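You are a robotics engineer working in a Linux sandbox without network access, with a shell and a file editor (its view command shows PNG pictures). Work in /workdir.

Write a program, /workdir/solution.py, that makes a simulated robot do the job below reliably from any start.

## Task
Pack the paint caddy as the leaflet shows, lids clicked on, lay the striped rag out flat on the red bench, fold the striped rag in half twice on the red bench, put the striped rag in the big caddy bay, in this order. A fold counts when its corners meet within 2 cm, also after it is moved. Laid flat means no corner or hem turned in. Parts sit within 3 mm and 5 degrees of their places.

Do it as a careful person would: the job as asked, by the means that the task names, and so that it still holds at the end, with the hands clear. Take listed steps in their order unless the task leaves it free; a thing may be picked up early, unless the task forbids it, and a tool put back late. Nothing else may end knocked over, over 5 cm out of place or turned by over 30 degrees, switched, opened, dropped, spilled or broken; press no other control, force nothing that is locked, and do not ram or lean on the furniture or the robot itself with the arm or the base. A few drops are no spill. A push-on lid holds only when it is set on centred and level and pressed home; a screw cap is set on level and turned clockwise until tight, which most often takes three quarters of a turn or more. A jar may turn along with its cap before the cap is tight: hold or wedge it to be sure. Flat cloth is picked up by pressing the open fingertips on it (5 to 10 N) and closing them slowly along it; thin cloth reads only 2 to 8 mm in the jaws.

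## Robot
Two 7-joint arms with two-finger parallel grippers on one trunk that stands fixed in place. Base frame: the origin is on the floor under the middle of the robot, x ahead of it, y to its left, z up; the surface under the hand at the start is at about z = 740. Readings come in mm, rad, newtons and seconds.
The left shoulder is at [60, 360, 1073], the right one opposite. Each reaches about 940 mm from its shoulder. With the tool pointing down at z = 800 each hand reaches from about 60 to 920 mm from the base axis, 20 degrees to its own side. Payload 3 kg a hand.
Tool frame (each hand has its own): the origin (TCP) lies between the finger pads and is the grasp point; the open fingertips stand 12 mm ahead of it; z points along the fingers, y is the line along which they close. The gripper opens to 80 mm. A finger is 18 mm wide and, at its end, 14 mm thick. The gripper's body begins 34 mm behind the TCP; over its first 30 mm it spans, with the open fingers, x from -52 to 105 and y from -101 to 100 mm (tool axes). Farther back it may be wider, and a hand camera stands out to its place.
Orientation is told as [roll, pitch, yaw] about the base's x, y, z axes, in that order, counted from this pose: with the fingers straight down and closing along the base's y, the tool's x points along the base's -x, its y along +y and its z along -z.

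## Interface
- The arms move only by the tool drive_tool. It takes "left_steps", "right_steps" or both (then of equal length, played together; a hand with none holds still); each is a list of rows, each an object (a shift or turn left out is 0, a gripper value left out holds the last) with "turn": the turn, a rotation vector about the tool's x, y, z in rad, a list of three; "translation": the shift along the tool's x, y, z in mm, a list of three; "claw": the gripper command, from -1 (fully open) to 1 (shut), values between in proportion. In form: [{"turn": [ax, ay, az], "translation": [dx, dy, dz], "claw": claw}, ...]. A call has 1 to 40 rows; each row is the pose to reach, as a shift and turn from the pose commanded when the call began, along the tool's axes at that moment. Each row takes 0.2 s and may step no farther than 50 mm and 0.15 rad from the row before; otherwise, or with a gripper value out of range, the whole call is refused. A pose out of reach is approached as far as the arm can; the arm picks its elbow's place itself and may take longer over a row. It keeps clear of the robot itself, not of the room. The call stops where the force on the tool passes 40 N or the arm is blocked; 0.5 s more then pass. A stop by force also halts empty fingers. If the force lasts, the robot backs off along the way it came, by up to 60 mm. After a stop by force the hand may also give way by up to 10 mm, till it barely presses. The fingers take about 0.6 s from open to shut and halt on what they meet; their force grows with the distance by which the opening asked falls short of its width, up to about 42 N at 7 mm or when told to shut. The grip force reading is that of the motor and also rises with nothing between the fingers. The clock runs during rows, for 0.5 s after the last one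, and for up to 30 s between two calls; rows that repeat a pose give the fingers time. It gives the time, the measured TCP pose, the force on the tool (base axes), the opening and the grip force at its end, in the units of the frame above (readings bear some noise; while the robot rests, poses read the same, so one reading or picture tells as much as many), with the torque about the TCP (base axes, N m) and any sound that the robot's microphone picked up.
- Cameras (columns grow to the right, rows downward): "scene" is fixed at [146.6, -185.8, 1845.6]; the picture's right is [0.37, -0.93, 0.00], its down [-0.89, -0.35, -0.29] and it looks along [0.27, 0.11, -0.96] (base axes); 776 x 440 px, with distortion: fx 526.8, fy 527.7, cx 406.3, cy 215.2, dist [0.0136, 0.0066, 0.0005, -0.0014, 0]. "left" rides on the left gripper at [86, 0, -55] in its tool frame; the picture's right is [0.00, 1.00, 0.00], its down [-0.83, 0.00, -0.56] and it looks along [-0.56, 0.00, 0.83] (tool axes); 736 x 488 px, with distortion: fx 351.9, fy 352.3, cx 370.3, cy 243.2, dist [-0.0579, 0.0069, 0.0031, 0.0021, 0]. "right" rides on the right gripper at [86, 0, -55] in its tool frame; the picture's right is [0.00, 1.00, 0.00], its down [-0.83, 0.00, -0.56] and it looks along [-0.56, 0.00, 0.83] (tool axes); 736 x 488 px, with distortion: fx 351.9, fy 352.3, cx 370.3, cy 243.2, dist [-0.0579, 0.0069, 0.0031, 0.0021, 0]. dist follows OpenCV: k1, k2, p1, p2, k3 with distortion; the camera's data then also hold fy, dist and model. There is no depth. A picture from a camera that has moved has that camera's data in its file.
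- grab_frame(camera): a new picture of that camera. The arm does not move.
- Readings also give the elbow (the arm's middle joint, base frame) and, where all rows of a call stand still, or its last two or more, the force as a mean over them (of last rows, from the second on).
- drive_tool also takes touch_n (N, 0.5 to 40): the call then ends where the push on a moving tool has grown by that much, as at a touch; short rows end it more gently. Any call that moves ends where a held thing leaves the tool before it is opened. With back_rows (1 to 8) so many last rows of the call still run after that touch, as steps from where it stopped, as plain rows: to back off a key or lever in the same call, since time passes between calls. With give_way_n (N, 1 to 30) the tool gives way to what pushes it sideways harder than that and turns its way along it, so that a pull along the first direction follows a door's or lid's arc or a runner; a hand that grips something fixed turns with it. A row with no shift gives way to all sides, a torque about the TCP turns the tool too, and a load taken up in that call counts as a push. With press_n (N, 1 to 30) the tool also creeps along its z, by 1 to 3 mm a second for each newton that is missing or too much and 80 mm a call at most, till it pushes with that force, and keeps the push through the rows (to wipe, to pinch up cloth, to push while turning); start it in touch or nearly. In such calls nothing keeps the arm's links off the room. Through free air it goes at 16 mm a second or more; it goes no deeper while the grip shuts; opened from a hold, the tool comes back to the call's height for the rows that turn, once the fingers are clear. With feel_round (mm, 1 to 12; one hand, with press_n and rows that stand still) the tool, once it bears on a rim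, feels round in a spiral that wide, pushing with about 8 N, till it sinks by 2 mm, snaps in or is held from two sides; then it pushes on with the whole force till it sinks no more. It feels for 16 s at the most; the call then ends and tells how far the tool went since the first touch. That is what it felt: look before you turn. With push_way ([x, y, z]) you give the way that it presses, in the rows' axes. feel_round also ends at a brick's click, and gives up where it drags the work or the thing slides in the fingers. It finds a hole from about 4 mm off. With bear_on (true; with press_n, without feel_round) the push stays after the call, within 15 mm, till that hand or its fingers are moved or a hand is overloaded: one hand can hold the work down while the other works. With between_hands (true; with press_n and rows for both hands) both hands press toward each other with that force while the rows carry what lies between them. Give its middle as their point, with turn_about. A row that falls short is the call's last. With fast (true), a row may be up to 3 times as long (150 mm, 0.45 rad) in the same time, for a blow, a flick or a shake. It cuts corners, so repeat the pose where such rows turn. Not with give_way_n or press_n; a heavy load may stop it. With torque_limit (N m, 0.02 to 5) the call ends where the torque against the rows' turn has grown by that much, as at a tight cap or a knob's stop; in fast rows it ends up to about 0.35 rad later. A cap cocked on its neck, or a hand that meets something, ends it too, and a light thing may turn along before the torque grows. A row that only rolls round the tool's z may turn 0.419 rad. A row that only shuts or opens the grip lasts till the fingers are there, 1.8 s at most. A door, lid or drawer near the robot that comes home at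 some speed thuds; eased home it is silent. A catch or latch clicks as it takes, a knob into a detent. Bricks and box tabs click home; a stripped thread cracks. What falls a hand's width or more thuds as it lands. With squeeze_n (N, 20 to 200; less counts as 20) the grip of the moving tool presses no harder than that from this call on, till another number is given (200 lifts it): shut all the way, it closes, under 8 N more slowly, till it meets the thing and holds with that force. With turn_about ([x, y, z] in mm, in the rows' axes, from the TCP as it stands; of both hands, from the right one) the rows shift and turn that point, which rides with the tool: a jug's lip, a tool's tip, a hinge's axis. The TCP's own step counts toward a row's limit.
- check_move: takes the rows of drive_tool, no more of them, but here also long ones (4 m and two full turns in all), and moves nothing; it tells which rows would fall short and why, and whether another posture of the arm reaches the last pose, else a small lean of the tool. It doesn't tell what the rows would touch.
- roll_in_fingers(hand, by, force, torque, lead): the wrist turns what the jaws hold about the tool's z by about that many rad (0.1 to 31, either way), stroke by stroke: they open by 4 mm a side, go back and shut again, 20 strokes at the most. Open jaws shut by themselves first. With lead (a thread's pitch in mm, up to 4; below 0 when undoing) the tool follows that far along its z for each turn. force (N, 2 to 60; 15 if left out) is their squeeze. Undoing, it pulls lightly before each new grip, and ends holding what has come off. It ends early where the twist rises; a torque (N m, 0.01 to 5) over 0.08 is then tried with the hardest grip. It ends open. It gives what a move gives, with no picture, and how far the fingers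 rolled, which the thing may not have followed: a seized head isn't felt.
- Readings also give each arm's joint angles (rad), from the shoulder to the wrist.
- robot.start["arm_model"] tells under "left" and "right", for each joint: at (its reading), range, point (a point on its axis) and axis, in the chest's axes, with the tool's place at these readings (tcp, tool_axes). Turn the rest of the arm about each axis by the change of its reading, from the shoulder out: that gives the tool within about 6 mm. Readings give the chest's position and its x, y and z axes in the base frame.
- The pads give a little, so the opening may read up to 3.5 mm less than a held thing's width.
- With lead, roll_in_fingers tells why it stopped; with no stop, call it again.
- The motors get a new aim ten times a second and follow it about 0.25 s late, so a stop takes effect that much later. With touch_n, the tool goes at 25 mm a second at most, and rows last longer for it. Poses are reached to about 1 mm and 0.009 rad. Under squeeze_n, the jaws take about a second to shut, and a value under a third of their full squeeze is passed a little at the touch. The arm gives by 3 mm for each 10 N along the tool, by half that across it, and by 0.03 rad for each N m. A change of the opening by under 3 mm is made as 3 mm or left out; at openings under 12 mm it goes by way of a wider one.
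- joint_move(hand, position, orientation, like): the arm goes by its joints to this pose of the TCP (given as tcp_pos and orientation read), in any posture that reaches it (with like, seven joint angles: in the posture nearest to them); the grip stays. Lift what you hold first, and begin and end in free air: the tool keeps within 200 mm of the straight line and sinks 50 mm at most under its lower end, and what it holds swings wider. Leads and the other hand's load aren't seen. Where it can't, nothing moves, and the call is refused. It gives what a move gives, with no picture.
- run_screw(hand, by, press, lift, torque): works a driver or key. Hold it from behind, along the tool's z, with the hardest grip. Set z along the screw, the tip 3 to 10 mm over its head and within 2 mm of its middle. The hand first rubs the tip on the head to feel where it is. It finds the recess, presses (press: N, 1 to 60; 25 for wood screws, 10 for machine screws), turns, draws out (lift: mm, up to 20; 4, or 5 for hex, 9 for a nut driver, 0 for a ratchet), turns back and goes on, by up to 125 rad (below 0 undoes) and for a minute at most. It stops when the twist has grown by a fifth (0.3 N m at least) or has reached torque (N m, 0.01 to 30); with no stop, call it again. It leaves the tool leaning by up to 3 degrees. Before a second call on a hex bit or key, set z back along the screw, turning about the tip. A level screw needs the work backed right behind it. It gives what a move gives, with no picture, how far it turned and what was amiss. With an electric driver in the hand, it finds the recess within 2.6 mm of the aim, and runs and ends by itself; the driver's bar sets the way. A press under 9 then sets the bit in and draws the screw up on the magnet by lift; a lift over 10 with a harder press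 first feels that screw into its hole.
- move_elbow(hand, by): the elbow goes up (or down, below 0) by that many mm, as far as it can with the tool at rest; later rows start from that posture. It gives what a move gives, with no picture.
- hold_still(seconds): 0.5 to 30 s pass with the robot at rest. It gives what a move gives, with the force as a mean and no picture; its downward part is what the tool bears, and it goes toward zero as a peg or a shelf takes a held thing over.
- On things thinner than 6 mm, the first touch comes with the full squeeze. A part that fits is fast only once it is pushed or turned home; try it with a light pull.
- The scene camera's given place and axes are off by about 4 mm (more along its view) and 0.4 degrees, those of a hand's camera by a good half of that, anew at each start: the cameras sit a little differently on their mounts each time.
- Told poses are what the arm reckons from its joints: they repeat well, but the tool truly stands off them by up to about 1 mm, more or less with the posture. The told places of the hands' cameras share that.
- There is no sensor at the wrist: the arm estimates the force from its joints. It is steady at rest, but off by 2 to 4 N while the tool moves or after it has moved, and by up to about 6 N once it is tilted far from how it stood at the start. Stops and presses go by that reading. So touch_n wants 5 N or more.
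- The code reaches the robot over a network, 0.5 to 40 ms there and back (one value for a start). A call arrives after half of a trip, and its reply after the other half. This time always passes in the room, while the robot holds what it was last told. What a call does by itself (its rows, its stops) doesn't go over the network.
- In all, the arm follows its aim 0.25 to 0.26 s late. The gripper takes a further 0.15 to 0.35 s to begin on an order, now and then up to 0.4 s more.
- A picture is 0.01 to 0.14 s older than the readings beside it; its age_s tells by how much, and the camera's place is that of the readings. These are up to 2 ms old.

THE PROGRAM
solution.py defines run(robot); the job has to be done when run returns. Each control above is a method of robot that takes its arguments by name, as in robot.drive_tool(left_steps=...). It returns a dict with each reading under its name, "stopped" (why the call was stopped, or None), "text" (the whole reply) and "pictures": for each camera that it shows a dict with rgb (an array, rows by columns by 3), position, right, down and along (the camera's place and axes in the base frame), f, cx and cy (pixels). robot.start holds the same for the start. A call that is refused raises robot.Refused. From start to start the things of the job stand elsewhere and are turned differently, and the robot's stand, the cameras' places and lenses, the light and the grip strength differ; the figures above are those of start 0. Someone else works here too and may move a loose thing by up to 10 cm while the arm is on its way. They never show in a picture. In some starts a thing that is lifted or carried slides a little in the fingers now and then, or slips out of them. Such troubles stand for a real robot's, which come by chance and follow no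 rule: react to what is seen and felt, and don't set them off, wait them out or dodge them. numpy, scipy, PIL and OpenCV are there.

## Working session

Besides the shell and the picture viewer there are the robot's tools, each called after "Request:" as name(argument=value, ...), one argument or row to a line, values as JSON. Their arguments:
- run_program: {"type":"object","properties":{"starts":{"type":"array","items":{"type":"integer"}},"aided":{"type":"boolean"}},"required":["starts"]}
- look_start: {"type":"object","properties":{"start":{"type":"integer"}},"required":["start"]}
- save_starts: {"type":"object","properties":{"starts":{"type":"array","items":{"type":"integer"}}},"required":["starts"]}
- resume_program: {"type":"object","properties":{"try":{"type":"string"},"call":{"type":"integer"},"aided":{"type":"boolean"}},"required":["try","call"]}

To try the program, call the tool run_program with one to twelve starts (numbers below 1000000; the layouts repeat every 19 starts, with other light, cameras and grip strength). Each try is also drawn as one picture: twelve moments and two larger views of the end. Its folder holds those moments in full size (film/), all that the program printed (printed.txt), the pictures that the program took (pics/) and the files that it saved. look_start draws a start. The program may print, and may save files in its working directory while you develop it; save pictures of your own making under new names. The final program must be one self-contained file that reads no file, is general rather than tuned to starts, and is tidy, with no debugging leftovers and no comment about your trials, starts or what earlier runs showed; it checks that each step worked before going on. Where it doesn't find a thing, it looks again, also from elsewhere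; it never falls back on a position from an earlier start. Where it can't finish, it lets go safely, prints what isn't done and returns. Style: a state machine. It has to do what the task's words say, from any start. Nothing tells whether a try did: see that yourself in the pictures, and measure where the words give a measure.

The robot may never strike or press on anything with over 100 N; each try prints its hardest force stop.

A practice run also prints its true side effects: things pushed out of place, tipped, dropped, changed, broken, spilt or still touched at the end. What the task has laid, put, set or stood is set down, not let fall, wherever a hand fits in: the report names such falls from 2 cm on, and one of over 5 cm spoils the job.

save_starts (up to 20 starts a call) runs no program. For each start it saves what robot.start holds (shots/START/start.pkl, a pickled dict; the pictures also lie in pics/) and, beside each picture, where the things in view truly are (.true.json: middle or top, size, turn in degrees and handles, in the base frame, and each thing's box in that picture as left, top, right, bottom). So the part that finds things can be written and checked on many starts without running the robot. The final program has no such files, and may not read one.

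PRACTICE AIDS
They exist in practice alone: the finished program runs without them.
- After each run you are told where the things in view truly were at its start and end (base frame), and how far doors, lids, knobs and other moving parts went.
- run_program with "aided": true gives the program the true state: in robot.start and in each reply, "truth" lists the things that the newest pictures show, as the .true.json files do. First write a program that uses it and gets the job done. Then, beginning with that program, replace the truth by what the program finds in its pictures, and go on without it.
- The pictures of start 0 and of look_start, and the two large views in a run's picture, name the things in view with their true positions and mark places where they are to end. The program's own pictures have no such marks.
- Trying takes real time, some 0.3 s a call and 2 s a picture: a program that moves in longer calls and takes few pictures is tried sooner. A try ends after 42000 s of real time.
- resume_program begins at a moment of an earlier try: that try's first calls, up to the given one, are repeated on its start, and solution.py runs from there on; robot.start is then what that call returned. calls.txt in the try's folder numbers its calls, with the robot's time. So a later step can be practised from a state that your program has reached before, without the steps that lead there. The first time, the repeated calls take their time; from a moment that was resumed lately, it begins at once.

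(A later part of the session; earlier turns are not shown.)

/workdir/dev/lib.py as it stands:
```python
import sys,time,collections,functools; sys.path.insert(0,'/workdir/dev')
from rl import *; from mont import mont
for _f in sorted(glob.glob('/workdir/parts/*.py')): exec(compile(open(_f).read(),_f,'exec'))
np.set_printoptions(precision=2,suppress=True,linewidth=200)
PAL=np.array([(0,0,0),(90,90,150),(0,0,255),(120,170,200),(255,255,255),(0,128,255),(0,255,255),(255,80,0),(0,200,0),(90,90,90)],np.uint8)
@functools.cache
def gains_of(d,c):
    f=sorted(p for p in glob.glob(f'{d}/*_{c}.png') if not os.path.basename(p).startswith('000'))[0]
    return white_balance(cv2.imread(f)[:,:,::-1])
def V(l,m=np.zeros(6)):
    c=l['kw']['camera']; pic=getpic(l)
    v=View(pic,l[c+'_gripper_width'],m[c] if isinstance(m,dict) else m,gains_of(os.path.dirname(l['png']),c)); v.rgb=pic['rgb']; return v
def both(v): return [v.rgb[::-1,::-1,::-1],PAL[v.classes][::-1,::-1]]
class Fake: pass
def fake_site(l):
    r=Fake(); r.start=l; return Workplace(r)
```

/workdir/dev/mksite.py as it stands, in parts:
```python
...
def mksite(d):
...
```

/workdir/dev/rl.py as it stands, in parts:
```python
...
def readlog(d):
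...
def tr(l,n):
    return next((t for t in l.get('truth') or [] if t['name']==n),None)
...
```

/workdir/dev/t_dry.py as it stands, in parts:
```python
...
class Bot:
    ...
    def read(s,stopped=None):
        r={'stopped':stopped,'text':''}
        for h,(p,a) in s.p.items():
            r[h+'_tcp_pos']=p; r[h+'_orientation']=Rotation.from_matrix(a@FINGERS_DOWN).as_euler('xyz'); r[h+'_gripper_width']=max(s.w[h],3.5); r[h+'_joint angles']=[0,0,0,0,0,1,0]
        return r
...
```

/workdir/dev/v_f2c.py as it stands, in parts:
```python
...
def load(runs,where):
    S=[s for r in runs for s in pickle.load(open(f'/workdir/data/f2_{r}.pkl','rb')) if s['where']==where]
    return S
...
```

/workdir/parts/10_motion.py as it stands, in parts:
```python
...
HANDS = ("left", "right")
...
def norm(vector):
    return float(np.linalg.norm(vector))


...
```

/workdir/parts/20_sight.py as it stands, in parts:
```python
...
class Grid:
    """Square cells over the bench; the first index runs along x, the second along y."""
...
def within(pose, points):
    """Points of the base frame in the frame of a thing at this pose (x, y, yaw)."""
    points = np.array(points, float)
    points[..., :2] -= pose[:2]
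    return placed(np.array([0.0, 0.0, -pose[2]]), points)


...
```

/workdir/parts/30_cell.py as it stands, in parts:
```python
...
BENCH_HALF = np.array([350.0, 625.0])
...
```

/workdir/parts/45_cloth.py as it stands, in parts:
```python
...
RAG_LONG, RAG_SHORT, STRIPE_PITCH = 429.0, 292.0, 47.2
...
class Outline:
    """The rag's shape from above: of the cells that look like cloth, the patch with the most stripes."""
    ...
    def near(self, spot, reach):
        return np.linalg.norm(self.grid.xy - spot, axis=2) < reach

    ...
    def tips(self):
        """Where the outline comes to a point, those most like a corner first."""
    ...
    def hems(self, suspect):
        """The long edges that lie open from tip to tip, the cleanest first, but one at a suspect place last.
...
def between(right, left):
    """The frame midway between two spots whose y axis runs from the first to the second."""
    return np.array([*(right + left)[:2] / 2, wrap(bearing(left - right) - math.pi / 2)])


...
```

```bash
cd /workdir/dev; cat > t_hems2.py <<'EOF'
from lib import *
import pickle
D=pickle.load(open('/workdir/data/hems.pkl','rb'))
rows=[]
for s in D:
    o=Outline.__new__(Outline); o.__dict__.update(s['o'])
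    origin,shape=o.grid
    g=Grid.__new__(Grid); g.cell=2.0; g.origin=origin
    g.xy=origin+np.dstack(np.mgrid[:shape[0],:shape[1]])*2.0
    o.grid=g
    s['O']=o
    c=np.array(s['c'])
    if len(rows)==0: print(c, s['fr'], s['held'], o.middle)
    rows.append(s)
import inspect
print(inspect.getsource(Grid) if False else '')
pickle.dump([(s['name'],s['c'],s['held'],s['fr'],s['open'],s['O'].points,s['O'].cut,np.packbits(s['O'].mask),np.packbits(s['O'].blue),s['O'].grid.origin,s['O'].mask.shape) for s in rows],open('/workdir/data/hems2.pkl','wb'))
EOF
python3 t_hems2.py; grep -n "class Grid" -A28 ../parts/20_sight.py; cat s_spread.py
```

```text
[[394. -18. 741.]
 [627.  20. 741.]
 [699. 397. 741.]
 [417. 403. 755.]] [650.2  211.15  -0.11] [2, 1] [546.47 190.96]

135:class Grid:
136-    """Square cells over the bench; the first index runs along x, the second along y."""
137-
138-    def __init__(self, middle, reach, cell):
139-        self.cell = cell
140-        self.half = int(math.ceil(reach / cell))
141-        self.origin = np.asarray(middle, float)[:2] - self.half * cell
142-        self.xy = self.origin + cell * np.moveaxis(np.indices((2 * self.half + 1,) * 2), 0, -1)
143-
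144-    def level(self, z):
145-        return np.dstack([self.xy, np.full(self.xy.shape[:2], float(z))])
146-
147-    def read(self, cells, xy):
148-        index = np.round((np.asarray(xy)[..., :2] - self.origin) / self.cell).astype(int)
149-        index = index.clip(0, 2 * self.half)
150-        return cells[index[..., 0], index[..., 1]]
151-
152-
153-def placed(pose, points):
154-    """Points of a thing's own frame in the base frame, for its pose (x, y, yaw)."""
155-    points = np.array(points, float)
156-    cos, sin = heading(pose[2])
157-    points[..., :2] = points[..., :2] @ np.array([[cos, sin], [-sin, cos]]) + pose[:2]
158-    return points
159-
160-
161-def within(pose, points):
162-    """Points of the base frame in the frame of a thing at this pose (x, y, yaw)."""
163-    points = np.array(points, float)
from lib import *
import re,ast
def spreads(runs):
  out=[]
  for run in runs:
    for d in sorted(glob.glob(f'/workdir/data/{run}_start*')):
      L={l['n']:l for l in readlog(d)}; T=open(d+'/printed.txt').read().split('\n'); s=d.split('start')[1]; n=0; A=None; prev=''; cur=''; cycle=0; lastheld=None
      for line in T:
        m=re.match(r'\s+#(\d+) ',line)
        if m:
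            n=int(m.group(1))
            if L.get(n,{}).get('call')=='grab_frame': lastpic=n
        if line.startswith('=='):
            cur=line.split()[1]
            if cur in('SPREAD_RAG','HANG_RAG','FOLD_ONCE','RECOVER') and A: A['ok']=cur=='FOLD_ONCE'; out+=[A]*(len(A['states'])>0); A=None
            if cur=='FOLD_ONCE': cycle+=1
            if cur=='SPREAD_RAG': A=dict(run=run,s=s,n=n,prev=prev,cycle=cycle,states=[],quads=[])
            if cur in('SPREAD_RAG','SPAN_RAG','FOLD_ONCE'): prev=cur
        if A and line.startswith('RAG over'):
            l=L[n]; fr=between(np.array(l['right_tcp_pos']),np.array(l['left_tcp_pos'])); t=tr(l,'striped rag'); A['way']=-int(np.sign(within(fr,np.array(t['centre'],float))[0])); A['fr']=fr
            c=np.array(t['own_corners'],float); A['held']=[int(np.linalg.norm(c-l[h+'_tcp_pos'],axis=1).argmin()) for h in HANDS]; A['w']=[l[h+'_gripper_width'] for h in HANDS]
        if A and 'fr' in A and line.startswith('QUAD'):
            t=tr(L[lastpic],'striped rag')
            if t: A['states'].append((np.array(t['own_corners'],float),t['lies_open'])); A['quads'].append(line); A['last']=lastpic
  return out
def describe(c):
    # inward deficits of each corner against the best rigid rectangle
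    a,b=c[1]-c[0],c[3]-c[0]; face=int(np.sign(a[0]*b[1]-a[1]*b[0]))
    R=np.array([(-1,-1),(1,-1),(1,1),(-1,1)])*(144,213*face)
    best=min((least_squares(lambda f:(within(f,c[:,:2])-R).ravel(),[*c[:,:2].mean(0),bearing(c[1]+c[2]-c[0]-c[3])],loss='cauchy',f_scale=4) for _ in (0,)),key=lambda r:r.cost)
    return face,-(within(best.x,c[:,:2])-R)*np.sign(R),c[:,2]-740
if __name__=='__main__':
  S=spreads(sys.argv[1:]); res=collections.defaultdict(list)
  for A in S:
    face,d,z=describe(A['states'][-1][0]); A['face']=face
    key=('first' if A['prev']!='SPREAD_RAG' else 're',tuple(sorted(A['held'])),face); res[key].append(A['ok'])
    if os.environ.get('V'): print(A['s'],A['last'],A['cycle'],A['prev'][:4],'held',A['held'],'face',f'{face:2d}','way',f"{A['way']:2d}",'OK' if A['ok'] else '--',A['states'][-1][1],' | '.join(f'{x:3.0f} {y:3.0f} z{h:2.0f}' for (x,y),h in zip(d,z)))
  for k,v in sorted(res.items()): print(k,sum(v),len(v))
```

```bash
cd /workdir/dev; cat > t_hems3.py <<'EOF'
from lib import *
import pickle
D=pickle.load(open('/workdir/data/hems2.pkl','rb'))
def load(e):
    name,c,held,fr,op,points,cut,mask,blue,origin,shape=e
    g=Grid(origin+640,640,2.0)
    m=np.unpackbits(mask)[:shape[0]*shape[1]].reshape(shape).astype(bool); b=np.unpackbits(blue)[:shape[0]*shape[1]].reshape(shape).astype(bool)
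    o=Outline(g,m,b,np.ones(shape,bool)); 
    if len(o.cut)==len(cut): o.cut=cut
    return o
def feats(self):
    found, slopes = [], np.arange(-0.2, 0.201, 0.005)
    cells, grain, blue = self.grid.xy[self.mask], self.grain[self.mask], self.blue[self.mask]
    for right, left in itertools.combinations(sorted(self.tips(), key=lambda tip: tip @ (0.35, 1)), 2):
        frame, length = between(right, left), norm(left - right)
        way = -math.copysign(1, within(frame, self.middle)[0])
        out, along = (within(frame, cells) * (way, 1)).T
        close, beside = (-65 < out) & (out < 0), blue & (-105 < out) & (out < -12)
        if not -95 < length - RAG_LONG < 25 or (close & blue).sum() * self.grid.cell ** 2 < 500 or not beside.any(): continue
        parallel = (grain[close].sum() * np.exp(-2j * frame[2])).real / abs(grain[close]).sum()
        waves = np.exp(2j * math.pi * (out[beside] + 3 - slopes[:, None] * along[beside]) / STRIPE_PITCH).mean(axis=1)
        best = abs(waves).argmax()
        astray = max(abs(np.angle(waves[best])) * STRIPE_PITCH / math.pi, abs(slopes[best]) * length)
        fill=[(self.mask&self.near(t,30)).sum()/self.near(t,30).sum() for t in (right,left)]
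        if parallel>0.75: found.append(dict(r=right,l=left,way=way,astray=astray,length=length,wave=abs(waves[best]),par=parallel,fill=max(fill),mid=frame[:2]))
    return found
out=[]
for e in D:
    o=load(e); c=e[1]; F=feats(o)
    for f in F:
        d=[np.linalg.norm(c[:,:2]-t,axis=1) for t in (f['r'],f['l'])]
        f['err']=max(x.min() for x in d); f['ids']=[int(x.argmin()) for x in d]; f['z']=max(c[i,2] for i in f['ids'])-740
        f['was']=set(f['ids'])==set(e[2]); f['true']=norm(c[f['ids'][0],:2]-c[f['ids'][1],:2])
    out.append((e[0],e[4],F))
pickle.dump(out,open('/workdir/data/hems3.pkl','wb'))
for n,op,F in out:
    F=sorted(F,key=lambda f:f['astray']+abs(f['length']-429)/4-40*f['wave']-200*f['par'])
    print(n,op,' || '.join(f"{'H' if f['was'] else '-'} a{f['astray']:.0f} L{f['length']:.0f} w{f['wave']:.2f} p{f['par']:.2f} f{f['fill']:.2f} ERR{f['err']:.0f} z{f['z']:.0f}" for f in F[:3]))
EOF
python3 t_hems3.py | cut -c1-200
```

```text
059 171 887 0.95 - a6 L422 w0.95 p0.94 f0.32 ERR5 z15 || H a19 L371 w0.95 p0.96 f0.38 ERR55 z1 || H a59 L437 w0.95 p0.93 f0.37 ERR56 z1
059 172 340 0.93 - a3 L422 w0.94 p0.95 f0.31 ERR7 z1 || - a5 L424 w0.94 p0.95 f0.31 ERR4 z1 || H a42 L435 w0.96 p0.95 f0.29 ERR13 z1
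059 172 935 0.89 - a4 L392 w0.89 p0.93 f0.33 ERR4 z1 || H a25 L420 w0.73 p0.89 f0.30 ERR12 z4 || H a88 L440 w0.40 p0.79 f0.47 ERR139 z4
059 172 1114 0.92 H a4 L432 w0.89 p0.92 f0.25 ERR5 z10 || - a30 L436 w0.77 p0.93 f0.30 ERR7 z14
059 173 451 0.65 H a7 L359 w0.92 p0.93 f0.37 ERR58 z15 || H a78 L431 w0.91 p0.89 f0.28 ERR52 z15
059 173 810 0.97 - a14 L431 w0.95 p0.96 f0.30 ERR4 z11 || - a16 L433 w0.95 p0.96 f0.30 ERR4 z11 || H a10 L404 w0.95 p0.95 f0.44 ERR35 z6
059 173 865 0.98 H a11 L426 w0.96 p0.95 f0.31 ERR1 z1 || - a20 L435 w0.94 p0.94 f0.37 ERR25 z12
059 173 920 0.96 - a14 L435 w0.95 p0.95 f0.27 ERR3 z10 || - a16 L437 w0.95 p0.95 f0.27 ERR3 z10 || H a6 L356 w0.86 p0.88 f0.40 ERR55 z9
059 173 991 0.71 H a14 L365 w0.83 p0.93 f0.44 ERR40 z18 || H a46 L422 w0.69 p0.92 f0.26 ERR25 z18 || - a84 L418 w0.65 p0.78 f0.39 ERR32 z10
059 173 1071 0.98 H a16 L424 w0.95 p0.94 f0.36 ERR4 z1 || - a24 L429 w0.94 p0.93 f0.39 ERR22 z13
059 174 298 0.98 H a7 L425 w0.95 p0.96 f0.30 ERR2 z7 || - a4 L409 w0.95 p0.94 f0.39 ERR17 z2
059 174 492 0.9 - a9 L434 w0.95 p0.95 f0.33 ERR8 z16 || H a32 L437 w0.97 p0.93 f0.27 ERR21 z31
059 174 634 0.8 H a20 L440 w0.92 p0.95 f0.31 ERR25 z7 || - a46 L434 w0.90 p0.95 f0.30 ERR13 z8
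059 174 709 0.98 H a11 L431 w0.95 p0.95 f0.33 ERR14 z15 || H a0 L373 w0.95 p0.94 f0.46 ERR47 z15
059 174 796 0.97 H a14 L420 w0.96 p0.95 f0.36 ERR11 z16 || - a29 L435 w0.95 p0.95 f0.34 ERR14 z1
059 174 871 0.97 H a13 L430 w0.95 p0.94 f0.29 ERR14 z16 || - a31 L430 w0.96 p0.94 f0.37 ERR19 z6
059 174 927 0.73 H a45 L362 w0.96 p0.88 f0.34 ERR37 z18 || - a72 L360 w0.93 p0.85 f0.37 ERR18 z12
059 174 996 0.7 H a6 L356 w0.96 p0.93 f0.34 ERR44 z22 || - a72 L362 w0.72 p0.81 f0.44 ERR61 z12
059 174 1096 0.69 H a43 L431 w0.90 p0.93 f0.31 ERR31 z2 || - a81 L406 w0.70 p0.79 f0.30 ERR6 z21 || - a81 L407 w0.67 p0.78 f0.29 ERR7 z21
059 174 1166 0.97 - a4 L431 w0.95 p0.94 f0.32 ERR3 z1 || - a6 L371 w0.95 p0.94 f0.47 ERR62 z1 || H a10 L359 w0.96 p0.94 f0.42 ERR67 z11
059 176 336 0.86 H a9 L391 w0.95 p0.94 f0.39 ERR24 z11 || H a11 L389 w0.95 p0.94 f0.39 ERR25 z11 || - a56 L418 w0.73 p0.88 f0.31 ERR4 z13
059 176 389 0.98 H a11 L436 w0.96 p0.96 f0.30 ERR4 z12 || H a13 L438 w0.96 p0.96 f0.29 ERR4 z12
059 176 583 0.89 H a43 L436 w0.95 p0.96 f0.31 ERR24 z10 || H a45 L438 w0.95 p0.96 f0.31 ERR24 z10
059 176 936 0.95 H a9 L433 w0.95 p0.95 f0.27 ERR2 z11 || - a38 L438 w0.95 p0.94 f0.36 ERR16 z1 || - a23 L356 w0.95 p0.91 f0.46 ERR70 z1
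059 176 1092 0.93 H a13 L436 w0.95 p0.96 f0.29 ERR2 z12
059 176 1159 0.98 H a12 L435 w0.94 p0.95 f0.34 ERR12 z20 || H a41 L435 w0.95 p0.94 f0.46 ERR51 z20
059 176 1279 0.89 - a15 L435 w0.94 p0.95 f0.31 ERR3 z10 || H a30 L400 w0.86 p0.87 f0.36 ERR10 z27
059 178 672 0.84 - a18 L426 w0.96 p0.96 f0.31 ERR4 z11 || - a20 L428 w0.96 p0.96 f0.31 ERR4 z11
059 180 322 0.98 - a18 L429 w0.96 p0.94 f0.32 ERR4 z11 || H a22 L428 w0.95 p0.94 f0.37 ERR14 z1 || H a25 L430 w0.95 p0.94 f0.37 ERR14 z1
059 180 369 0.99 - a10 L438 w0.95 p0.95 f0.31 ERR8 z19 || H a9 L430 w0.96 p0.94 f0.28 ERR5 z10
059 180 559 0.94 H a6 L414 w0.69 p0.92 f0.31 ERR5 z18
059 180 953 0.97 H a17 L425 w0.96 p0.94 f0.31 ERR4 z2 || - a7 L356 w0.96 p0.93 f0.44 ERR60 z8 || - a5 L352 w0.96 p0.92 f0.44 ERR60 z8
059 180 1004 0.99 - a15 L431 w0.96 p0.95 f0.27 ERR1 z7 || H a17 L438 w0.96 p0.94 f0.33 ERR17 z25
059 180 1055 0.99 H a12 L433 w0.96 p0.94 f0.31 ERR4 z12 || - a2 L389 w0.95 p0.93 f0.41 ERR42 z7 || - a35 L435 w0.95 p0.92 f0.39 ERR27 z7
059 180 1106 0.98 - a13 L427 w0.96 p0.95 f0.31 ERR4 z6 || H a6 L398 w0.94 p0.92 f0.42 ERR38 z23 || H a23 L436 w0.96 p0.93 f0.36 ERR22 z23
059 182 596 0.91 
059 182 691 0.92 H a9 L401 w0.96 p0.94 f0.32 ERR31 z1 || H a11 L403 w0.96 p0.94 f0.32 ERR31 z1 || - a10 L386 w0.95 p0.93 f0.34 ERR36 z1
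059 182 1004 0.88 H a15 L442 w0.96 p0.96 f0.31 ERR41 z1
059 183 256 0.83 H a23 L429 w0.95 p0.93 f0.28 ERR5 z7 || H a26 L380 w0.95 p0.93 f0.48 ERR44 z7 || - a55 L423 w0.71 p0.88 f0.31 ERR4 z1
059 183 522 0.96 H a17 L424 w0.93 p0.95 f0.32 ERR15 z3 || - a26 L433 w0.93 p0.95 f0.31 ERR4 z1
059 183 830 0.81 H a46 L431 w0.65 p0.91 f0.37 ERR13 z7 || - a49 L389 w0.49 p0.93 f0.44 ERR35 z13 || - a64 L428 w0.49 p0.93 f0.30 ERR5 z13
059 185 350 0.8 - a22 L367 w0.94 p0.94 f0.43 ERR61 z1 || - a50 L438 w0.93 p0.93 f0.36 ERR53 z1 || H a87 L435 w0.85 p0.86 f0.31 ERR20 z4
059 185 562 0.86 - a23 L414 w0.75 p0.90 f0.29 ERR5 z8 || H a45 L437 w0.95 p0.93 f0.28 ERR15 z1
059 185 863 0.95 - a4 L414 w0.94 p0.93 f0.39 ERR9 z13 || H a10 L412 w0.94 p0.94 f0.29 ERR4 z6
059 185 910 0.98 H a4 L418 w0.95 p0.94 f0.36 ERR16 z12 || - a14 L422 w0.95 p0.96 f0.32 ERR3 z5
059 185 937 0.8 - a46 L439 w0.92 p0.95 f0.32 ERR30 z1 || - a47 L437 w0.92 p0.95 f0.32 ERR29 z1 || H a46 L436 w0.94 p0.85 f0.30 ERR57 z29
059 185 1016 0.97 H a2 L418 w0.95 p0.94 f0.37 ERR13 z12
059 185 1072 0.77 - a21 L423 w0.94 p0.95 f0.31 ERR3 z4 || - a75 L426 w0.94 p0.90 f0.46 ERR75 z4 || H a89 L443 w0.56 p0.79 f0.38 ERR42 z19
059 185 1161 0.85 - a44 L438 w0.95 p0.95 f0.32 ERR25 z1 || H a38 L415 w0.92 p0.88 f0.29 ERR28 z13
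059 185 1188 0.82 H a33 L442 w0.92 p0.95 f0.28 ERR27 z14 || - a41 L424 w0.95 p0.93 f0.31 ERR24 z8
059 185 1279 0.91 H a13 L430 w0.95 p0.95 f0.28 ERR3 z8
059 187 630 0.82 - a8 L366 w0.96 p0.94 f0.30 ERR46 z1 || H a38 L401 w0.94 p0.94 f0.28 ERR31 z16
059 187 733 0.97 H a8 L430 w0.96 p0.95 f0.31 ERR2 z16 || H a2 L358 w0.96 p0.95 f0.47 ERR73 z16 || - a82 L442 w0.96 p0.88 f0.46 ERR89 z19
059 187 791 0.99 - a9 L397 w0.96 p0.95 f0.38 ERR34 z10 || - a42 L434 w0.96 p0.94 f0.39 ERR31 z10
059 187 851 0.97 - a2 L431 w0.95 p0.96 f0.31 ERR1 z9 || H a54 L432 w0.96 p0.92 f0.39 ERR44 z19
059 187 979 0.89 - a13 L374 w0.96 p0.95 f0.37 ERR51 z3 || H a38 L417 w0.97 p0.94 f0.36 ERR28 z15 || H a29 L372 w0.97 p0.95 f0.45 ERR32 z15
059 187 1078 0.92 H a4 L434 w0.95 p0.94 f0.29 ERR1 z14 || - a47 L404 w0.96 p0.92 f0.32 ERR11 z20 || - a74 L413 w0.95 p0.88 f0.37 ERR43 z20
059 187 1177 0.94 - a9 L423 w0.95 p0.94 f0.30 ERR5 z1 || H a27 L413 w0.96 p0.95 f0.33 ERR1 z10
059 187 1240 0.95 H a3 L434 w0.95 p0.94 f0.26 ERR4 z13
059 187 1378 0.85 H a40 L418 w0.96 p0.94 f0.28 ERR3 z11
059 189 380 0.73 - a7 L370 w0.91 p0.88 f0.28 ERR46 z10 || H a75 L443 w0.91 p0.88 f0.29 ERR17 z20 || H a83 L438 w0.88 p0.87 f0.31 ERR23 z20
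059 189 479 0.87 H a9 L368 w0.95 p0.94 f0.31 ERR37 z3 || - a12 L376 w0.96 p0.95 f0.32 ERR49 z1
059 189 1017 0.73 - a27 L423 w0.93 p0.93 f0.29 ERR6 z11 || - a42 L424 w0.92 p0.93 f0.47 ERR53 z11 || H a84 L419 w0.54 p0.84 f0.33 ERR84 z25
061 191 286 0.8 H a17 L384 w0.86 p0.91 f0.31 ERR6 z25
061 191 313 0.69 - a27 L416 w0.95 p0.93 f0.41 ERR22 z8 || H a23 L443 w0.90 p0.91 f0.28 ERR50 z3 || H a21 L392 w0.93 p0.91 f0.47 ERR59 z3
061 191 340 0.7 - a18 L437 w0.96 p0.95 f0.32 ERR26 z3 || H a9 L378 w0.55 p0.89 f0.45 ERR84 z15 || H a24 L435 w0.56 p0.89 f0.30 ERR64 z15
061 191 367 0.75 H a8 L441 w0.96 p0.95 f0.26 ERR43 z8 || - a26 L431 w0.96 p0.95 f0.29 ERR27 z4
061 191 474 0.96 - a14 L430 w0.96 p0.96 f0.31 ERR5 z1 || H a6 L345 w0.84 p0.81 f0.39 ERR90 z11 || H a5 L349 w0.84 p0.80 f0.39 ERR87 z11
061 191 523 0.98 H a10 L436 w0.95 p0.95 f0.29 ERR4 z11 || - a2 L366 w0.95 p0.95 f0.41 ERR62 z1 || - a57 L440 w0.95 p0.92 f0.40 ERR58 z1
061 191 755 0.87 H a13 L385 w0.95 p0.94 f0.27 ERR42 z20 || - a13 L372 w0.96 p0.95 f0.34 ERR42 z7
061 191 872 0.97 H a11 L428 w0.95 p0.96 f0.28 ERR3 z9 || H a5 L368 w0.95 p0.96 f0.46 ERR63 z9 || H a88 L442 w0.87 p0.86 f0.47 ERR90 z9
061 194 476 0.81 H a12 L402 w0.64 p0.91 f0.35 ERR33 z17 || - a33 L437 w0.87 p0.93 f0.36 ERR37 z12 || - a28 L382 w0.88 p0.93 f0.44 ERR46 z12
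061 194 569 0.92 
061 194 639 0.98 - a6 L387 w0.95 p0.95 f0.39 ERR44 z7 || - a44 L437 w0.96 p0.94 f0.37 ERR43 z7
061 194 707 0.99 - a2 L436 w0.94 p0.96 f0.32 ERR4 z1
061 194 811 0.98 - a9 L403 w0.96 p0.94 f0.32 ERR27 z7 || - a50 L434 w0.96 p0.93 f0.42 ERR54 z7
061 194 859 0.95 H a10 L415 w0.96 p0.95 f0.32 ERR23 z11 || - a15 L430 w0.96 p0.94 f0.32 ERR14 z1 || H a41 L435 w0.96 p0.93 f0.45 ERR40 z11
061 194 927 0.97 - a10 L404 w0.96 p0.95 f0.32 ERR23 z6 || - a46 L435 w0.96 p0.94 f0.42 ERR35 z6
061 194 1022 0.93 H a8 L413 w0.95 p0.94 f0.32 ERR23 z9 || - a32 L435 w0.95 p0.94 f0.31 ERR15 z3 || H a42 L436 w0.95 p0.92 f0.42 ERR37 z9
061 194 1064 0.81 H a41 L436 w0.85 p0.94 f0.27 ERR19 z4 || - a42 L406 w0.95 p0.94 f0.38 ERR29 z11
061 194 1092 0.8 H a14 L438 w0.96 p0.96 f0.29 ERR34 z12 || - a31 L437 w0.96 p0.95 f0.31 ERR17 z5 || - a33 L439 w0.96 p0.95 f0.31 ERR18 z5
061 194 1120 0.8 - a20 L435 w0.97 p0.94 f0.39 ERR28 z8 || H a30 L445 w0.84 p0.93 f0.30 ERR25 z8 || - a46 L401 w0.96 p0.92 f0.39 ERR28 z8
061 194 1149 0.8 H a1 L433 w0.96 p0.96 f0.31 ERR39 z3 || H a4 L437 w0.96 p0.96 f0.30 ERR36 z3 || - a31 L443 w0.96 p0.95 f0.31 ERR14 z6
061 196 319 0.99 H a4 L440 w0.95 p0.94 f0.29 ERR6 z14 || - a7 L405 w0.96 p0.95 f0.36 ERR31 z7 || - a41 L437 w0.96 p0.93 f0.40 ERR32 z7
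061 196 367 0.97 H a13 L428 w0.96 p0.94 f0.35 ERR15 z27 || - a13 L432 w0.95 p0.93 f0.32 ERR16 z1
061 196 430 0.98 H a3 L439 w0.95 p0.95 f0.27 ERR4 z14 || - a9 L397 w0.96 p0.94 f0.40 ERR33 z5 || - a44 L435 w0.96 p0.93 f0.39 ERR33 z5
061 196 484 0.97 - a19 L433 w0.95 p0.94 f0.32 ERR14 z1 || H a30 L430 w0.96 p0.95 f0.36 ERR24 z14
061 196 600 0.92 H a13 L370 w0.96 p0.95 f0.46 ERR53 z10 || H a33 L436 w0.96 p0.95 f0.36 ERR16 z10 || - a55 L424 w0.84 p0.89 f0.29 ERR5 z17
061 196 671 0.97 H a4 L433 w0.95 p0.96 f0.31 ERR2 z1
061 196 800 0.97 H a7 L440 w0.96 p0.94 f0.26 ERR5 z12 || - a25 L440 w0.95 p0.93 f0.35 ERR14 z10
061 196 900 0.92 H a11 L430 w0.96 p0.93 f0.29 ERR4 z12 || - a34 L440 w0.96 p0.93 f0.31 ERR16 z1
061 198 381 0.74 - a4 L425 w0.94 p0.96 f0.31 ERR4 z12
061 198 564 0.74 H a46 L439 w0.87 p0.77 f0.41 ERR25 z12 || - a85 L427 w0.69 p0.85 f0.32 ERR5 z13
061 198 673 0.92 - a37 L426 w0.97 p0.94 f0.39 ERR32 z1 || - a27 L388 w0.97 p0.92 f0.40 ERR30 z1
061 198 781 0.95 
061 198 859 0.99 - a22 L438 w0.96 p0.95 f0.37 ERR15 z1
061 198 997 0.98 - a16 L432 w0.95 p0.96 f0.33 ERR6 z18
061 198 1084 0.99 - a4 L434 w0.95 p0.96 f0.34 ERR6 z5
061 200 782 0.76 - a19 L393 w0.96 p0.96 f0.43 ERR28 z18 || - a41 L423 w0.96 p0.95 f0.41 ERR26 z18
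061 203 537 0.99 - a18 L432 w0.96 p0.96 f0.30 ERR3 z10 || H a90 L448 w0.55 p0.80 f0.45 ERR119 z10
061 205 554 0.95 - a5 L432 w0.94 p0.96 f0.29 ERR5 z12
061 207 408 0.85 - a3 L430 w0.95 p0.95 f0.29 ERR4 z8
061 207 615 0.96 
061 208 438 0.93 H a11 L425 w0.83 p0.93 f0.25 ERR4 z11 || - a24 L432 w0.90 p0.94 f0.31 ERR1 z6 || - a26 L434 w0.90 p0.94 f0.30 ERR2 z6
```

```bash
cd /workdir/dev; cat > v_hems.py <<'EOF'
from lib import *
import pickle
D={e[0]:e for e in pickle.load(open('/workdir/data/hems2.pkl','rb'))}
ims=[]
for k in ['061 194 639','061 194 707','061 194 811','061 194 569','061 198 859','061 198 997','061 198 781','061 205 554','061 207 615','059 182 596','061 203 537','061 196 671']:
    name,c,held,fr,op,points,cut,mask,blue,origin,shape=D[k]
    m=np.unpackbits(mask)[:shape[0]*shape[1]].reshape(shape).astype(bool); b=np.unpackbits(blue)[:shape[0]*shape[1]].reshape(shape).astype(bool)
    im=np.zeros(shape+(3,),np.uint8); im[m]=200; im[b]=(255,80,0)
    for p,cu in zip(points,cut):
        i,j=np.round((p-origin)/2).astype(int); im[i,j]=(0,0,255) if cu else (0,255,0)
    for n,p in enumerate(c):
        i,j=np.round((p[:2]-origin)/2).astype(int); cv2.circle(im,(j,i),4,(0,255,255) if n in held else (255,0,255),1)
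    i,j=np.round((c[:,:2].mean(0)-origin)/2).astype(int)
    im=np.pad(im,((200,200),(200,200),(0,0)))[i+200-140:i+200+140,j+200-150:j+200+150][::-1,::-1].copy()
    cv2.putText(im,k+f' {c[:,0].min():.0f} {c[:,1].max():.0f}',(2,14),0,0.5,(255,255,255)); ims.append(im)
cv2.imwrite('/workdir/view/sp0.png',np.vstack([np.hstack(ims[i:i+4]) for i in (0,4,8)]))
EOF
python3 v_hems.py && echo ok
```

```text
ok
```

View /workdir/view/sp0.png

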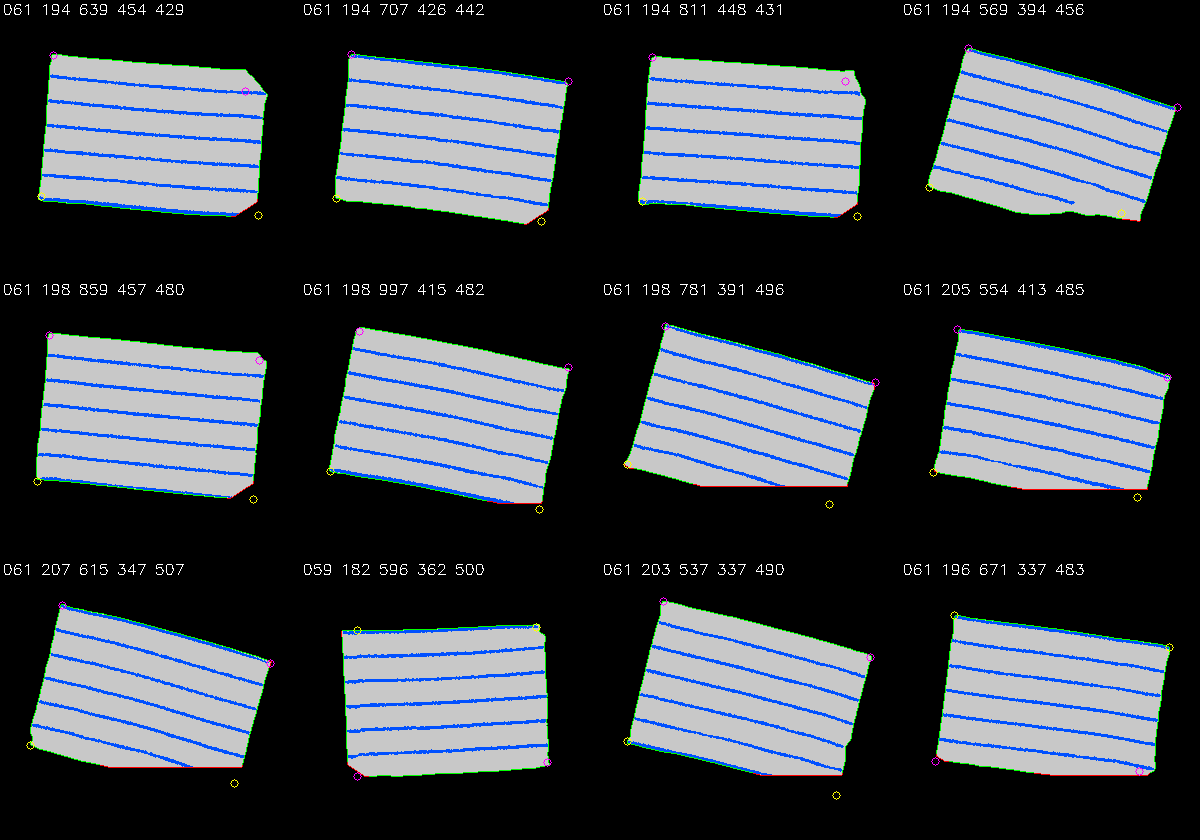

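```bash
cd /workdir/dev; cat > s_drag.py <<'EOF'
from lib import *
import re
for s,last in [(198,781),(205,554),(207,615),(203,537),(196,671),(198,997)]:
    d=f'/workdir/data/061_start{s}'; L={l['n']:l for l in readlog(d)}
    T=open(d+'/printed.txt').read().split('\n'); n=0; out=[]
    for line in T:
        m=re.match(r'\s+#(\d+) ',line)
        if m:
            n=int(m.group(1))
            if n>last: break
            t=tr(L[n],'striped rag') if n in L else None
            if t and L[n]['call']=='grab_frame': out.append(f"  {n} {np.array(t['own_corners']).round().astype(int).tolist()}")
        elif line.startswith('== SPREAD'): out=[line]
        elif line.startswith(('==','RAG ironed','Setback','RAG over','RAG gone')): out.append(line[:60])
    print(s); print('\n'.join(out[-16:]))
EOF
python3 s_drag.py
```

```text
198
== SMOOTH_RAG  3491
== READ_RAG  3621
  735 [[637, -2, 742], [405, 80, 737], [504, 483, 747], [749, 417, 750]]
  737 [[637, -2, 742], [405, 80, 737], [504, 483, 747], [749, 417, 750]]
  739 [[637, -2, 742], [405, 80, 737], [504, 483, 747], [749, 417, 750]]
== SMOOTH_RAG  3630
RAG ironed ['left'] [-0.87, -0.5] [[433.0, 124.0, 759.0]]
RAG ironed ['left'] [-0.96, 0.26] [[462.0, 142.0, 759.0]]
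RAG ironed ['left'] [-0.96, 0.26] [[484.0, 223.0, 759.0]]
RAG ironed ['left'] [-0.96, 0.26] [[506.0, 303.0, 759.0]]
RAG ironed ['left'] [-0.96, 0.26] [[529.0, 383.0, 759.0]]
RAG ironed ['left'] [-0.5, 0.87] [[512.0, 414.0, 759.0]]
== READ_RAG  3837
  777 [[634, 1, 742], [391, 91, 696], [469, 496, 752], [747, 420, 750]]
  779 [[634, 1, 742], [391, 91, 696], [469, 496, 752], [747, 420, 750]]
  781 [[634, 1, 742], [391, 91, 696], [469, 496, 752], [747, 420, 750]]
205
  488 [[778, 462, 748], [514, 487, 741], [437, 79, 741], [690, 38, 751]]
  490 [[778, 462, 748], [514, 487, 741], [437, 79, 741], [690, 38, 751]]
== SMOOTH_RAG  2623
== READ_RAG  2706
  520 [[752, 437, 745], [491, 469, 741], [409, 76, 710], [659, 16, 751]]
  522 [[752, 437, 745], [491, 469, 741], [409, 76, 710], [659, 16, 751]]
  524 [[752, 437, 745], [491, 469, 741], [409, 76, 710], [659, 16, 751]]
== SMOOTH_RAG  2714
RAG ironed ['left'] [-0.84, -0.54] [[447.0, 120.0, 759.0]]
RAG ironed ['left'] [-0.98, 0.21] [[476.0, 141.0, 759.0]]
RAG ironed ['left'] [-0.98, 0.21] [[494.0, 223.0, 759.0]]
RAG ironed ['left'] [-0.54, 0.84] [[512.0, 419.0, 759.0]]
== READ_RAG  2821
  550 [[751, 435, 746], [464, 485, 741], [413, 77, 706], [655, 15, 752]]
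  552 [[751, 435, 746], [464, 485, 741], [413, 77, 706], [655, 15, 752]]
  554 [[751, 435, 746], [464, 485, 741], [413, 77, 706], [655, 15, 752]]
207
  539 [[731, 454, 748], [477, 498, 764], [457, 82, 745], [631, 34, 754]]
== READ_RAG  2417
  544 [[731, 454, 748], [477, 498, 764], [457, 82, 745], [631, 34, 754]]
== SMOOTH_RAG  2424
== READ_RAG  2550
  579 [[710, 465, 747], [423, 501, 747], [434, 76, 743], [637, 38, 752]]
== SMOOTH_RAG  2553
RAG ironed ['left'] [-0.81, -0.58] [[425.0, 139.0, 759.0]]
RAG ironed ['left'] [-0.99, 0.16] [[453.0, 161.0, 759.0]]
RAG ironed ['left'] [-0.99, 0.16] [[466.0, 243.0, 759.0]]
RAG ironed ['left'] [-0.99, 0.16] [[479.0, 325.0, 759.0]]
RAG ironed ['left'] [-0.99, 0.16] [[493.0, 408.0, 759.0]]
== READ_RAG  2708
  611 [[703, 443, 748], [423, 507, 747], [347, 101, 688], [587, 27, 752]]
  613 [[703, 443, 748], [423, 507, 747], [347, 101, 688], [587, 27, 752]]
  615 [[703, 443, 748], [423, 507, 747], [347, 101, 688], [587, 27, 752]]
203
RAG gone [[465, 506, 10], [747, 435, 2], [620, 20, 9], [434,
  484 [[465, 506, 750], [747, 435, 742], [620, 20, 749], [434, 141, 750]]
== READ_RAG  2296
  489 [[465, 506, 750], [747, 435, 742], [620, 20, 749], [434, 141, 750]]
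== SMOOTH_RAG  2300
== READ_RAG  2404
  515 [[445, 490, 750], [727, 418, 741], [611, 3, 749], [376, 114, 756]]
  517 [[445, 490, 750], [727, 418, 741], [611, 3, 749], [376, 114, 756]]
  519 [[445, 490, 750], [727, 418, 741], [611, 3, 749], [376, 114, 756]]
== SMOOTH_RAG  2414
RAG ironed ['left'] [-0.87, -0.5] [[408.0, 123.0, 759.0]]
RAG ironed ['left'] [-0.96, 0.26] [[438.0, 142.0, 759.0]]
== READ_RAG  2511
  533 [[445, 490, 750], [727, 418, 741], [613, 3, 750], [337, 73, 735]]
  535 [[445, 490, 750], [727, 418, 741], [613, 3, 750], [337, 73, 735]]
  537 [[445, 490, 750], [727, 418, 741], [613, 3, 750], [337, 73, 735]]
196
== READ_RAG  2937
  627 [[656, 78, 744], [405, 113, 741], [384, 522, 741], [676, 511, 741]]
== SMOOTH_RAG  2941
== READ_RAG  3006
  645 [[657, 76, 741], [403, 112, 741], [381, 522, 741], [676, 510, 741]]
== SMOOTH_RAG  3010
RAG ironed ['left'] [-0.86, -0.5] [[443.0, 127.0, 759.0]]
== READ_RAG  3043
  653 [[623, 46, 741], [372, 94, 741], [370, 501, 741], [664, 480, 741]]
== SMOOTH_RAG  3047
RAG ironed ['left'] [-0.88, -0.47] [[416.0, 111.0, 759.0]]
RAG ironed ['left'] [0.69, -0.72] [[571.0, 108.0, 759.0]]
== READ_RAG  3106
  667 [[586, 16, 741], [337, 76, 741], [358, 483, 741], [651, 446, 741]]
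  669 [[586, 16, 741], [337, 76, 741], [358, 483, 741], [651, 446, 741]]
  671 [[586, 16, 741], [337, 76, 741], [358, 483, 741], [651, 446, 741]]
198
== READ_RAG  4786
  969 [[491, 482, 744], [771, 424, 758], [698, 6, 745], [419, 63, 751]]
  971 [[491, 482, 744], [771, 424, 758], [698, 6, 745], [419, 63, 751]]
  973 [[491, 482, 744], [771, 424, 758], [698, 6, 745], [419, 63, 751]]
== SMOOTH_RAG  4794
RAG ironed ['left'] [-0.87, -0.49] [[489.0, 105.0, 759.0]]
== READ_RAG  4815
  981 [[491, 482, 744], [771, 424, 758], [698, 6, 745], [415, 64, 751]]
  983 [[491, 482, 744], [771, 424, 758], [698, 6, 745], [415, 64, 751]]
  985 [[491, 482, 744], [771, 424, 758], [698, 6, 745], [415, 64, 751]]
== SMOOTH_RAG  4823
RAG ironed ['left'] [-0.88, -0.47] [[490.0, 105.0, 759.0]]
== READ_RAG  4844
  993 [[491, 482, 744], [771, 424, 758], [698, 6, 745], [415, 63, 752]]
  995 [[491, 482, 744], [771, 424, 758], [698, 6, 745], [415, 63, 752]]
  997 [[491, 482, 744], [771, 424, 758], [698, 6, 745], [415, 63, 752]]
```

```bash
cd /workdir/dev; cat mksite.py; cat > s_stop.py <<'EOF'
from mksite import *
for d in sorted(glob.glob('/workdir/data/061_start*')+glob.glob('/workdir/data/059_start*')):
    Ls=readlog(d); site=None
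    for i,l in enumerate(Ls):
        if l.get('stopped') and 'touch_n' not in l['kw'] and l['call']=='drive_tool' and 'left the tool' not in l['stopped']:
            if site is None: site,_=mksite(d)
            hs=[h for h in HANDS if h+'_steps' in l['kw']]
            print(d[-12:],l['n'],l['stopped'][:70],{k:v for k,v in l['kw'].items() if 'steps' not in k})
            for h in hs:
                p=np.array(l[h+'_tcp_pos']); print('    ',h,p.round(),np.round(l[h+'_orientation'],2),'edge',(BENCH_HALF-abs(within(site.bench,p[:2]))).round(),'w',l[h+'_gripper_width'],'F',np.round(l[h+'_contact_force']),'q',np.round(l[h+'_joint angles'],2),'elbow',np.round(l[h+'_elbow']))
EOF
python3 s_stop.py | cut -c1-260
```

```text
from lib import *
def mksite(d):
    f=d+'/site.pkl'
    S=states(d)
    site=fake_site(S[0][1]); site.packed=set(PARTS)
    if not os.path.exists(f):
        R=[l for s,l in S if s==S[0][0]]
        site.find_furniture([V(l) for l in R[:-6]])
        cal=lambda ls,c:max((calibrate([V(l) for l in ls],c,dp) for dp in (-8,0,8)),key=lambda r:r[2])
        fit={h:cal([l for l in R[-6:] if l['kw']['camera']==h],site.caddy) for h in HANDS}
        t=tr(next(l for s,l in S if s.startswith('READ_RAG')),'paint caddy'); c=np.array([*t.get('centre',t.get('top'))[:2],fit['right'][1][2]])
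        pickle.dump(dict(bench=site.bench,leaflet=site.leaflet,caddy=c,mounts={h:fit[h][0] for h in HANDS}),open(f,'wb'))
    site.__dict__.update(pickle.load(open(f,'rb')))
    return site,S
def outline_of(site,l):
    site.arms.reading=l; c=l['kw']['camera']; v=V(l,site.mounts)
    return rag_on_bench(site,[Folder(site).blanked(c,v)]),v
def code(d):
    s,_=mksite(d); a=lambda v:f'np.array({np.round(v,5).tolist()})'
    return f"""
def dev_site(robot):
    robot.start = robot.hold_still(seconds=0.5); site = Workplace(robot); site.packed = set(PARTS)
    site.bench, site.caddy, site.leaflet = {a(s.bench)}, {a(s.caddy)}, {a(s.leaflet)}
    site.mounts = dict(right={a(s.mounts['right'])}, left={a(s.mounts['left'])})
    site.gains = dict(right={a(gains_of(d+'/pics','right'))}, left={a(gains_of(d+'/pics','left'))})
    return site
"""
if __name__=='__main__':
    if len(sys.argv)==2: open('/workdir/dev/site.py.txt','w').write(code(sys.argv[1]))
    else:
        for d in sys.argv[1:]: mksite(d)
059_start173 925 stopped in row 5 (left hand): the force on the tool passed its limit a {'press_n': 8.0}
     left [414. 495. 754.] [ 0.03  0.   -1.63] edge [146. 158.] w 38.8 F [-0. -0.  1.] q [-0.24  0.37 -0.02  2.72  0.48  0.03 -2.37] elbow [ 245.  407. 1338.]
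     right [391.  87. 754.] [-0.03  0.    1.52] edge [123. 566.] w 38.8 F [ 1.  1. -2.] q [ 0.58  0.64  0.31  2.13 -0.52  0.42 -0.2 ] elbow [ 258. -201. 1279.]
059_start174 932 stopped in row 2 (left hand): the force on the tool passed its limit a {'press_n': 8.0}
     left [444. 377. 755.] [ 0.01  0.   -1.46] edge [124. 176.] w 44.0 F [-0. -1. -0.] q [-0.03  0.36 -0.01  2.72  0.01  0.05 -1.52] elbow [ 249.  367. 1339.]
     right [482.  42. 755.] [-0.02 -0.    1.67] edge [162. 511.] w 43.4 F [ 1. -1.  1.] q [ 0.47  0.67  0.27  2.05 -0.41  0.45 -0.62] elbow [ 282. -224. 1270.]
059_start178 566 stopped in row 13 (left hand): the force on the tool passed its limit  {'press_n': 8.0}
     left [416. 432. 753.] [-0.01  0.   -0.89] edge [ 48. 217.] w 2.3 F [2. 1. 2.] q [-0.38  0.35  0.07  2.75 -0.4   0.05 -0.79] elbow [ 236.  423. 1341.]
     right [657. 127. 754.] [ 0.02 -0.    2.25] edge [289. 522.] w 3.5 F [0. 0. 1.] q [ 0.45  1.24  0.42  0.97 -0.46  1.03 -1.39] elbow [ 336. -189. 1104.]
059_start182 387 stopped in row 5 (left hand): the force on the tool passed its limit a {'press_n': 8.0}
     left [414. 256. 756.] [ 0.   -0.15  3.11] edge [146. 289.] w 34.2 F [-2. -0.  4.] q [ 0.4   0.34 -0.08  2.67  0.27  0.29 -3.11] elbow [ 231.  295. 1344.]
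059_start182 416 stopped in row 1 (left hand): the force on the tool passed its limit a {'press_n': 8.0}
     left [447. 160. 755.] [-0.02 -0.14 -2.78] edge [179. 385.] w 40.0 F [-1. -2.  1.] q [-0.13  0.5   0.48  2.48 -0.43  0.37 -2.05] elbow [ 279.  351. 1315.]
059_start183 261 stopped in row 6 (left hand): the force on the tool passed its limit a {'press_n': 8.0}
     left [440. 359. 753.] [ 0.03 -0.   -1.51] edge [120. 138.] w 37.5 F [ 0. -1.  3.] q [-0.05  0.37  0.01  2.74 -0.19  0.01 -1.37] elbow [ 250.  369. 1338.]
     right [466. -33. 754.] [-0.03  0.    1.62] edge [146. 530.] w 33.3 F [-0.  0.  2.] q [ 0.58  0.55  0.08  2.29 -0.19  0.29 -0.79] elbow [ 254. -226. 1300.]
061_start191 528 stopped in row 5 (left hand): the force on the tool passed its limit a {'press_n': 8.0}
     left [427. 456. 753.] [ 0.03  0.   -1.68] edge [159. 141.] w 38.9 F [-1.  0. -1.] q [-0.28  0.36  0.02  2.74  0.02  0.01 -1.96] elbow [ 243.  411. 1339.]
     right [394. 116. 754.] [-0.01 -0.    1.46] edge [126. 481.] w 36.8 F [-1. -1.  1.] q [ 0.58  0.7   0.35  2.04 -0.51  0.48 -0.14] elbow [ 264. -193. 1266.]
061_start191 543 stopped in row 7 (left hand): the force on the tool passed its limit a {'press_n': 8.0}
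     left [427. 456. 754.] [ 0.03  0.   -1.68] edge [159. 141.] w 27.7 F [ 0. -1. -2.] q [-0.36  0.36  0.04  2.74 -0.23  0.01 -1.76] elbow [ 239.  423. 1339.]
     right [393. 116. 753.] [-0.02 -0.    1.47] edge [125. 481.] w 27.1 F [ 0. -1.  2.] q [ 0.61  0.69  0.31  2.05 -0.48  0.46 -0.18] elbow [ 259. -189. 1268.]
061_start196 676 stopped in row 5 (left hand): the force on the tool passed its limit a {'press_n': 8.0}
     left [372. 465. 753.] [ 0.03  0.   -1.6 ] edge [ 52. 236.] w 38.8 F [ 1. -3. -1.] q [-0.31  0.34  0.15  2.84  0.7  -0.07 -2.47] elbow [ 236.  404. 1345.]
     right [353.  60. 754.] [-0.02 -0.    1.53] edge [ 33. 609.] w 37.8 F [1. 1. 1.] q [ 0.56  0.57  0.32  2.28 -0.58  0.35 -0.14] elbow [ 246. -211. 1297.]
061_start196 695 stopped in row 2 (left hand): the force on the tool passed its limit a {'press_n': 8.0}
     left [373. 466. 754.] [ 0.02 -0.   -1.61] edge [ 53. 235.] w 44.0 F [ 1. -2.  2.] q [-0.34  0.33  0.12  2.86  0.45 -0.07 -2.28] elbow [ 232.  410. 1346.]
     right [356.  62. 755.] [-0.02 -0.    1.54] edge [ 36. 611.] w 43.8 F [-0.  1.  1.] q [ 0.57  0.57  0.32  2.28 -0.55  0.35 -0.17] elbow [ 245. -210. 1296.]
061_start200 787 stopped in row 5 (left hand): the force on the tool passed its limit a {'press_n': 8.0}
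     left [379. 474. 754.] [-0.03  0.   -1.1 ] edge [111. 127.] w 30.0 F [-1. -1.  2.] q [-0.35  0.32  0.    2.83 -0.    0.02 -1.45] elbow [ 226.  420. 1348.]
     right [547. 156. 754.] [ 0.02 -0.    2.04] edge [279. 445.] w 39.2 F [ 1. -1.  2.] q [ 0.25  1.16  0.76  1.4  -0.87  0.96 -0.81] elbow [ 349. -227. 1145.]
061_start200 806 stopped in row 5 (left hand): the force on the tool passed its limit a {'press_n': 8.0}
     left [370. 482. 755.] [-0.03  0.   -1.08] edge [102. 119.] w 38.5 F [-1. -0.  3.] q [-0.34  0.31  0.01  2.85  0.17  0.01 -1.58] elbow [ 225.  418. 1349.]
     right [550. 157. 754.] [ 0.02 -0.    2.06] edge [282. 444.] w 38.9 F [ 1. -2.  2.] q [ 0.32  1.11  0.65  1.4  -0.75  0.91 -0.88] elbow [ 341. -215. 1155.]
061_start200 825 stopped in row 10 (left hand): the force on the tool passed its limit  {'press_n': 8.0}
     left [367. 480. 754.] [-0.03  0.   -1.08] edge [ 99. 121.] w 17.4 F [-2.  0.  4.] q [-0.31  0.31  0.01  2.85  0.3   0.01 -1.68] elbow [ 227.  412. 1348.]
     right [546. 156. 755.] [0.02 0.   2.06] edge [278. 445.] w 9.2 F [ 2. -2.  2.] q [ 0.38  1.06  0.55  1.42 -0.64  0.87 -0.93] elbow [ 331. -204. 1167.]
061_start200 844 stopped in row 2 (left hand): the force on the tool passed its limit a {'press_n': 8.0}
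     left [332. 488. 756.] [ 0.01 -0.3  -2.36] edge [ 64. 113.] w 40.0 F [-1.  1.  3.] q [ 0.29  0.35 -0.6   2.75  0.77  0.5  -3.42] elbow [ 239.  356. 1346.]
061_start200 862 stopped in row 8 (left hand): the force on the tool passed its limit a {'press_n': 8.0}
     left [360. 475. 754.] [-0.02  0.   -1.06] edge [ 92. 126.] w 22.6 F [0. 1. 2.] q [-0.23  0.31  0.01  2.85  0.58 -0.   -1.85] elbow [ 231.  399. 1349.]
     right [547. 157. 755.] [ 0.02 -0.01  2.09] edge [279. 444.] w 19.6 F [ 1. -2.  1.] q [ 0.48  1.01  0.42  1.43 -0.48  0.82 -1.03] elbow [ 318. -188. 1176.]
```

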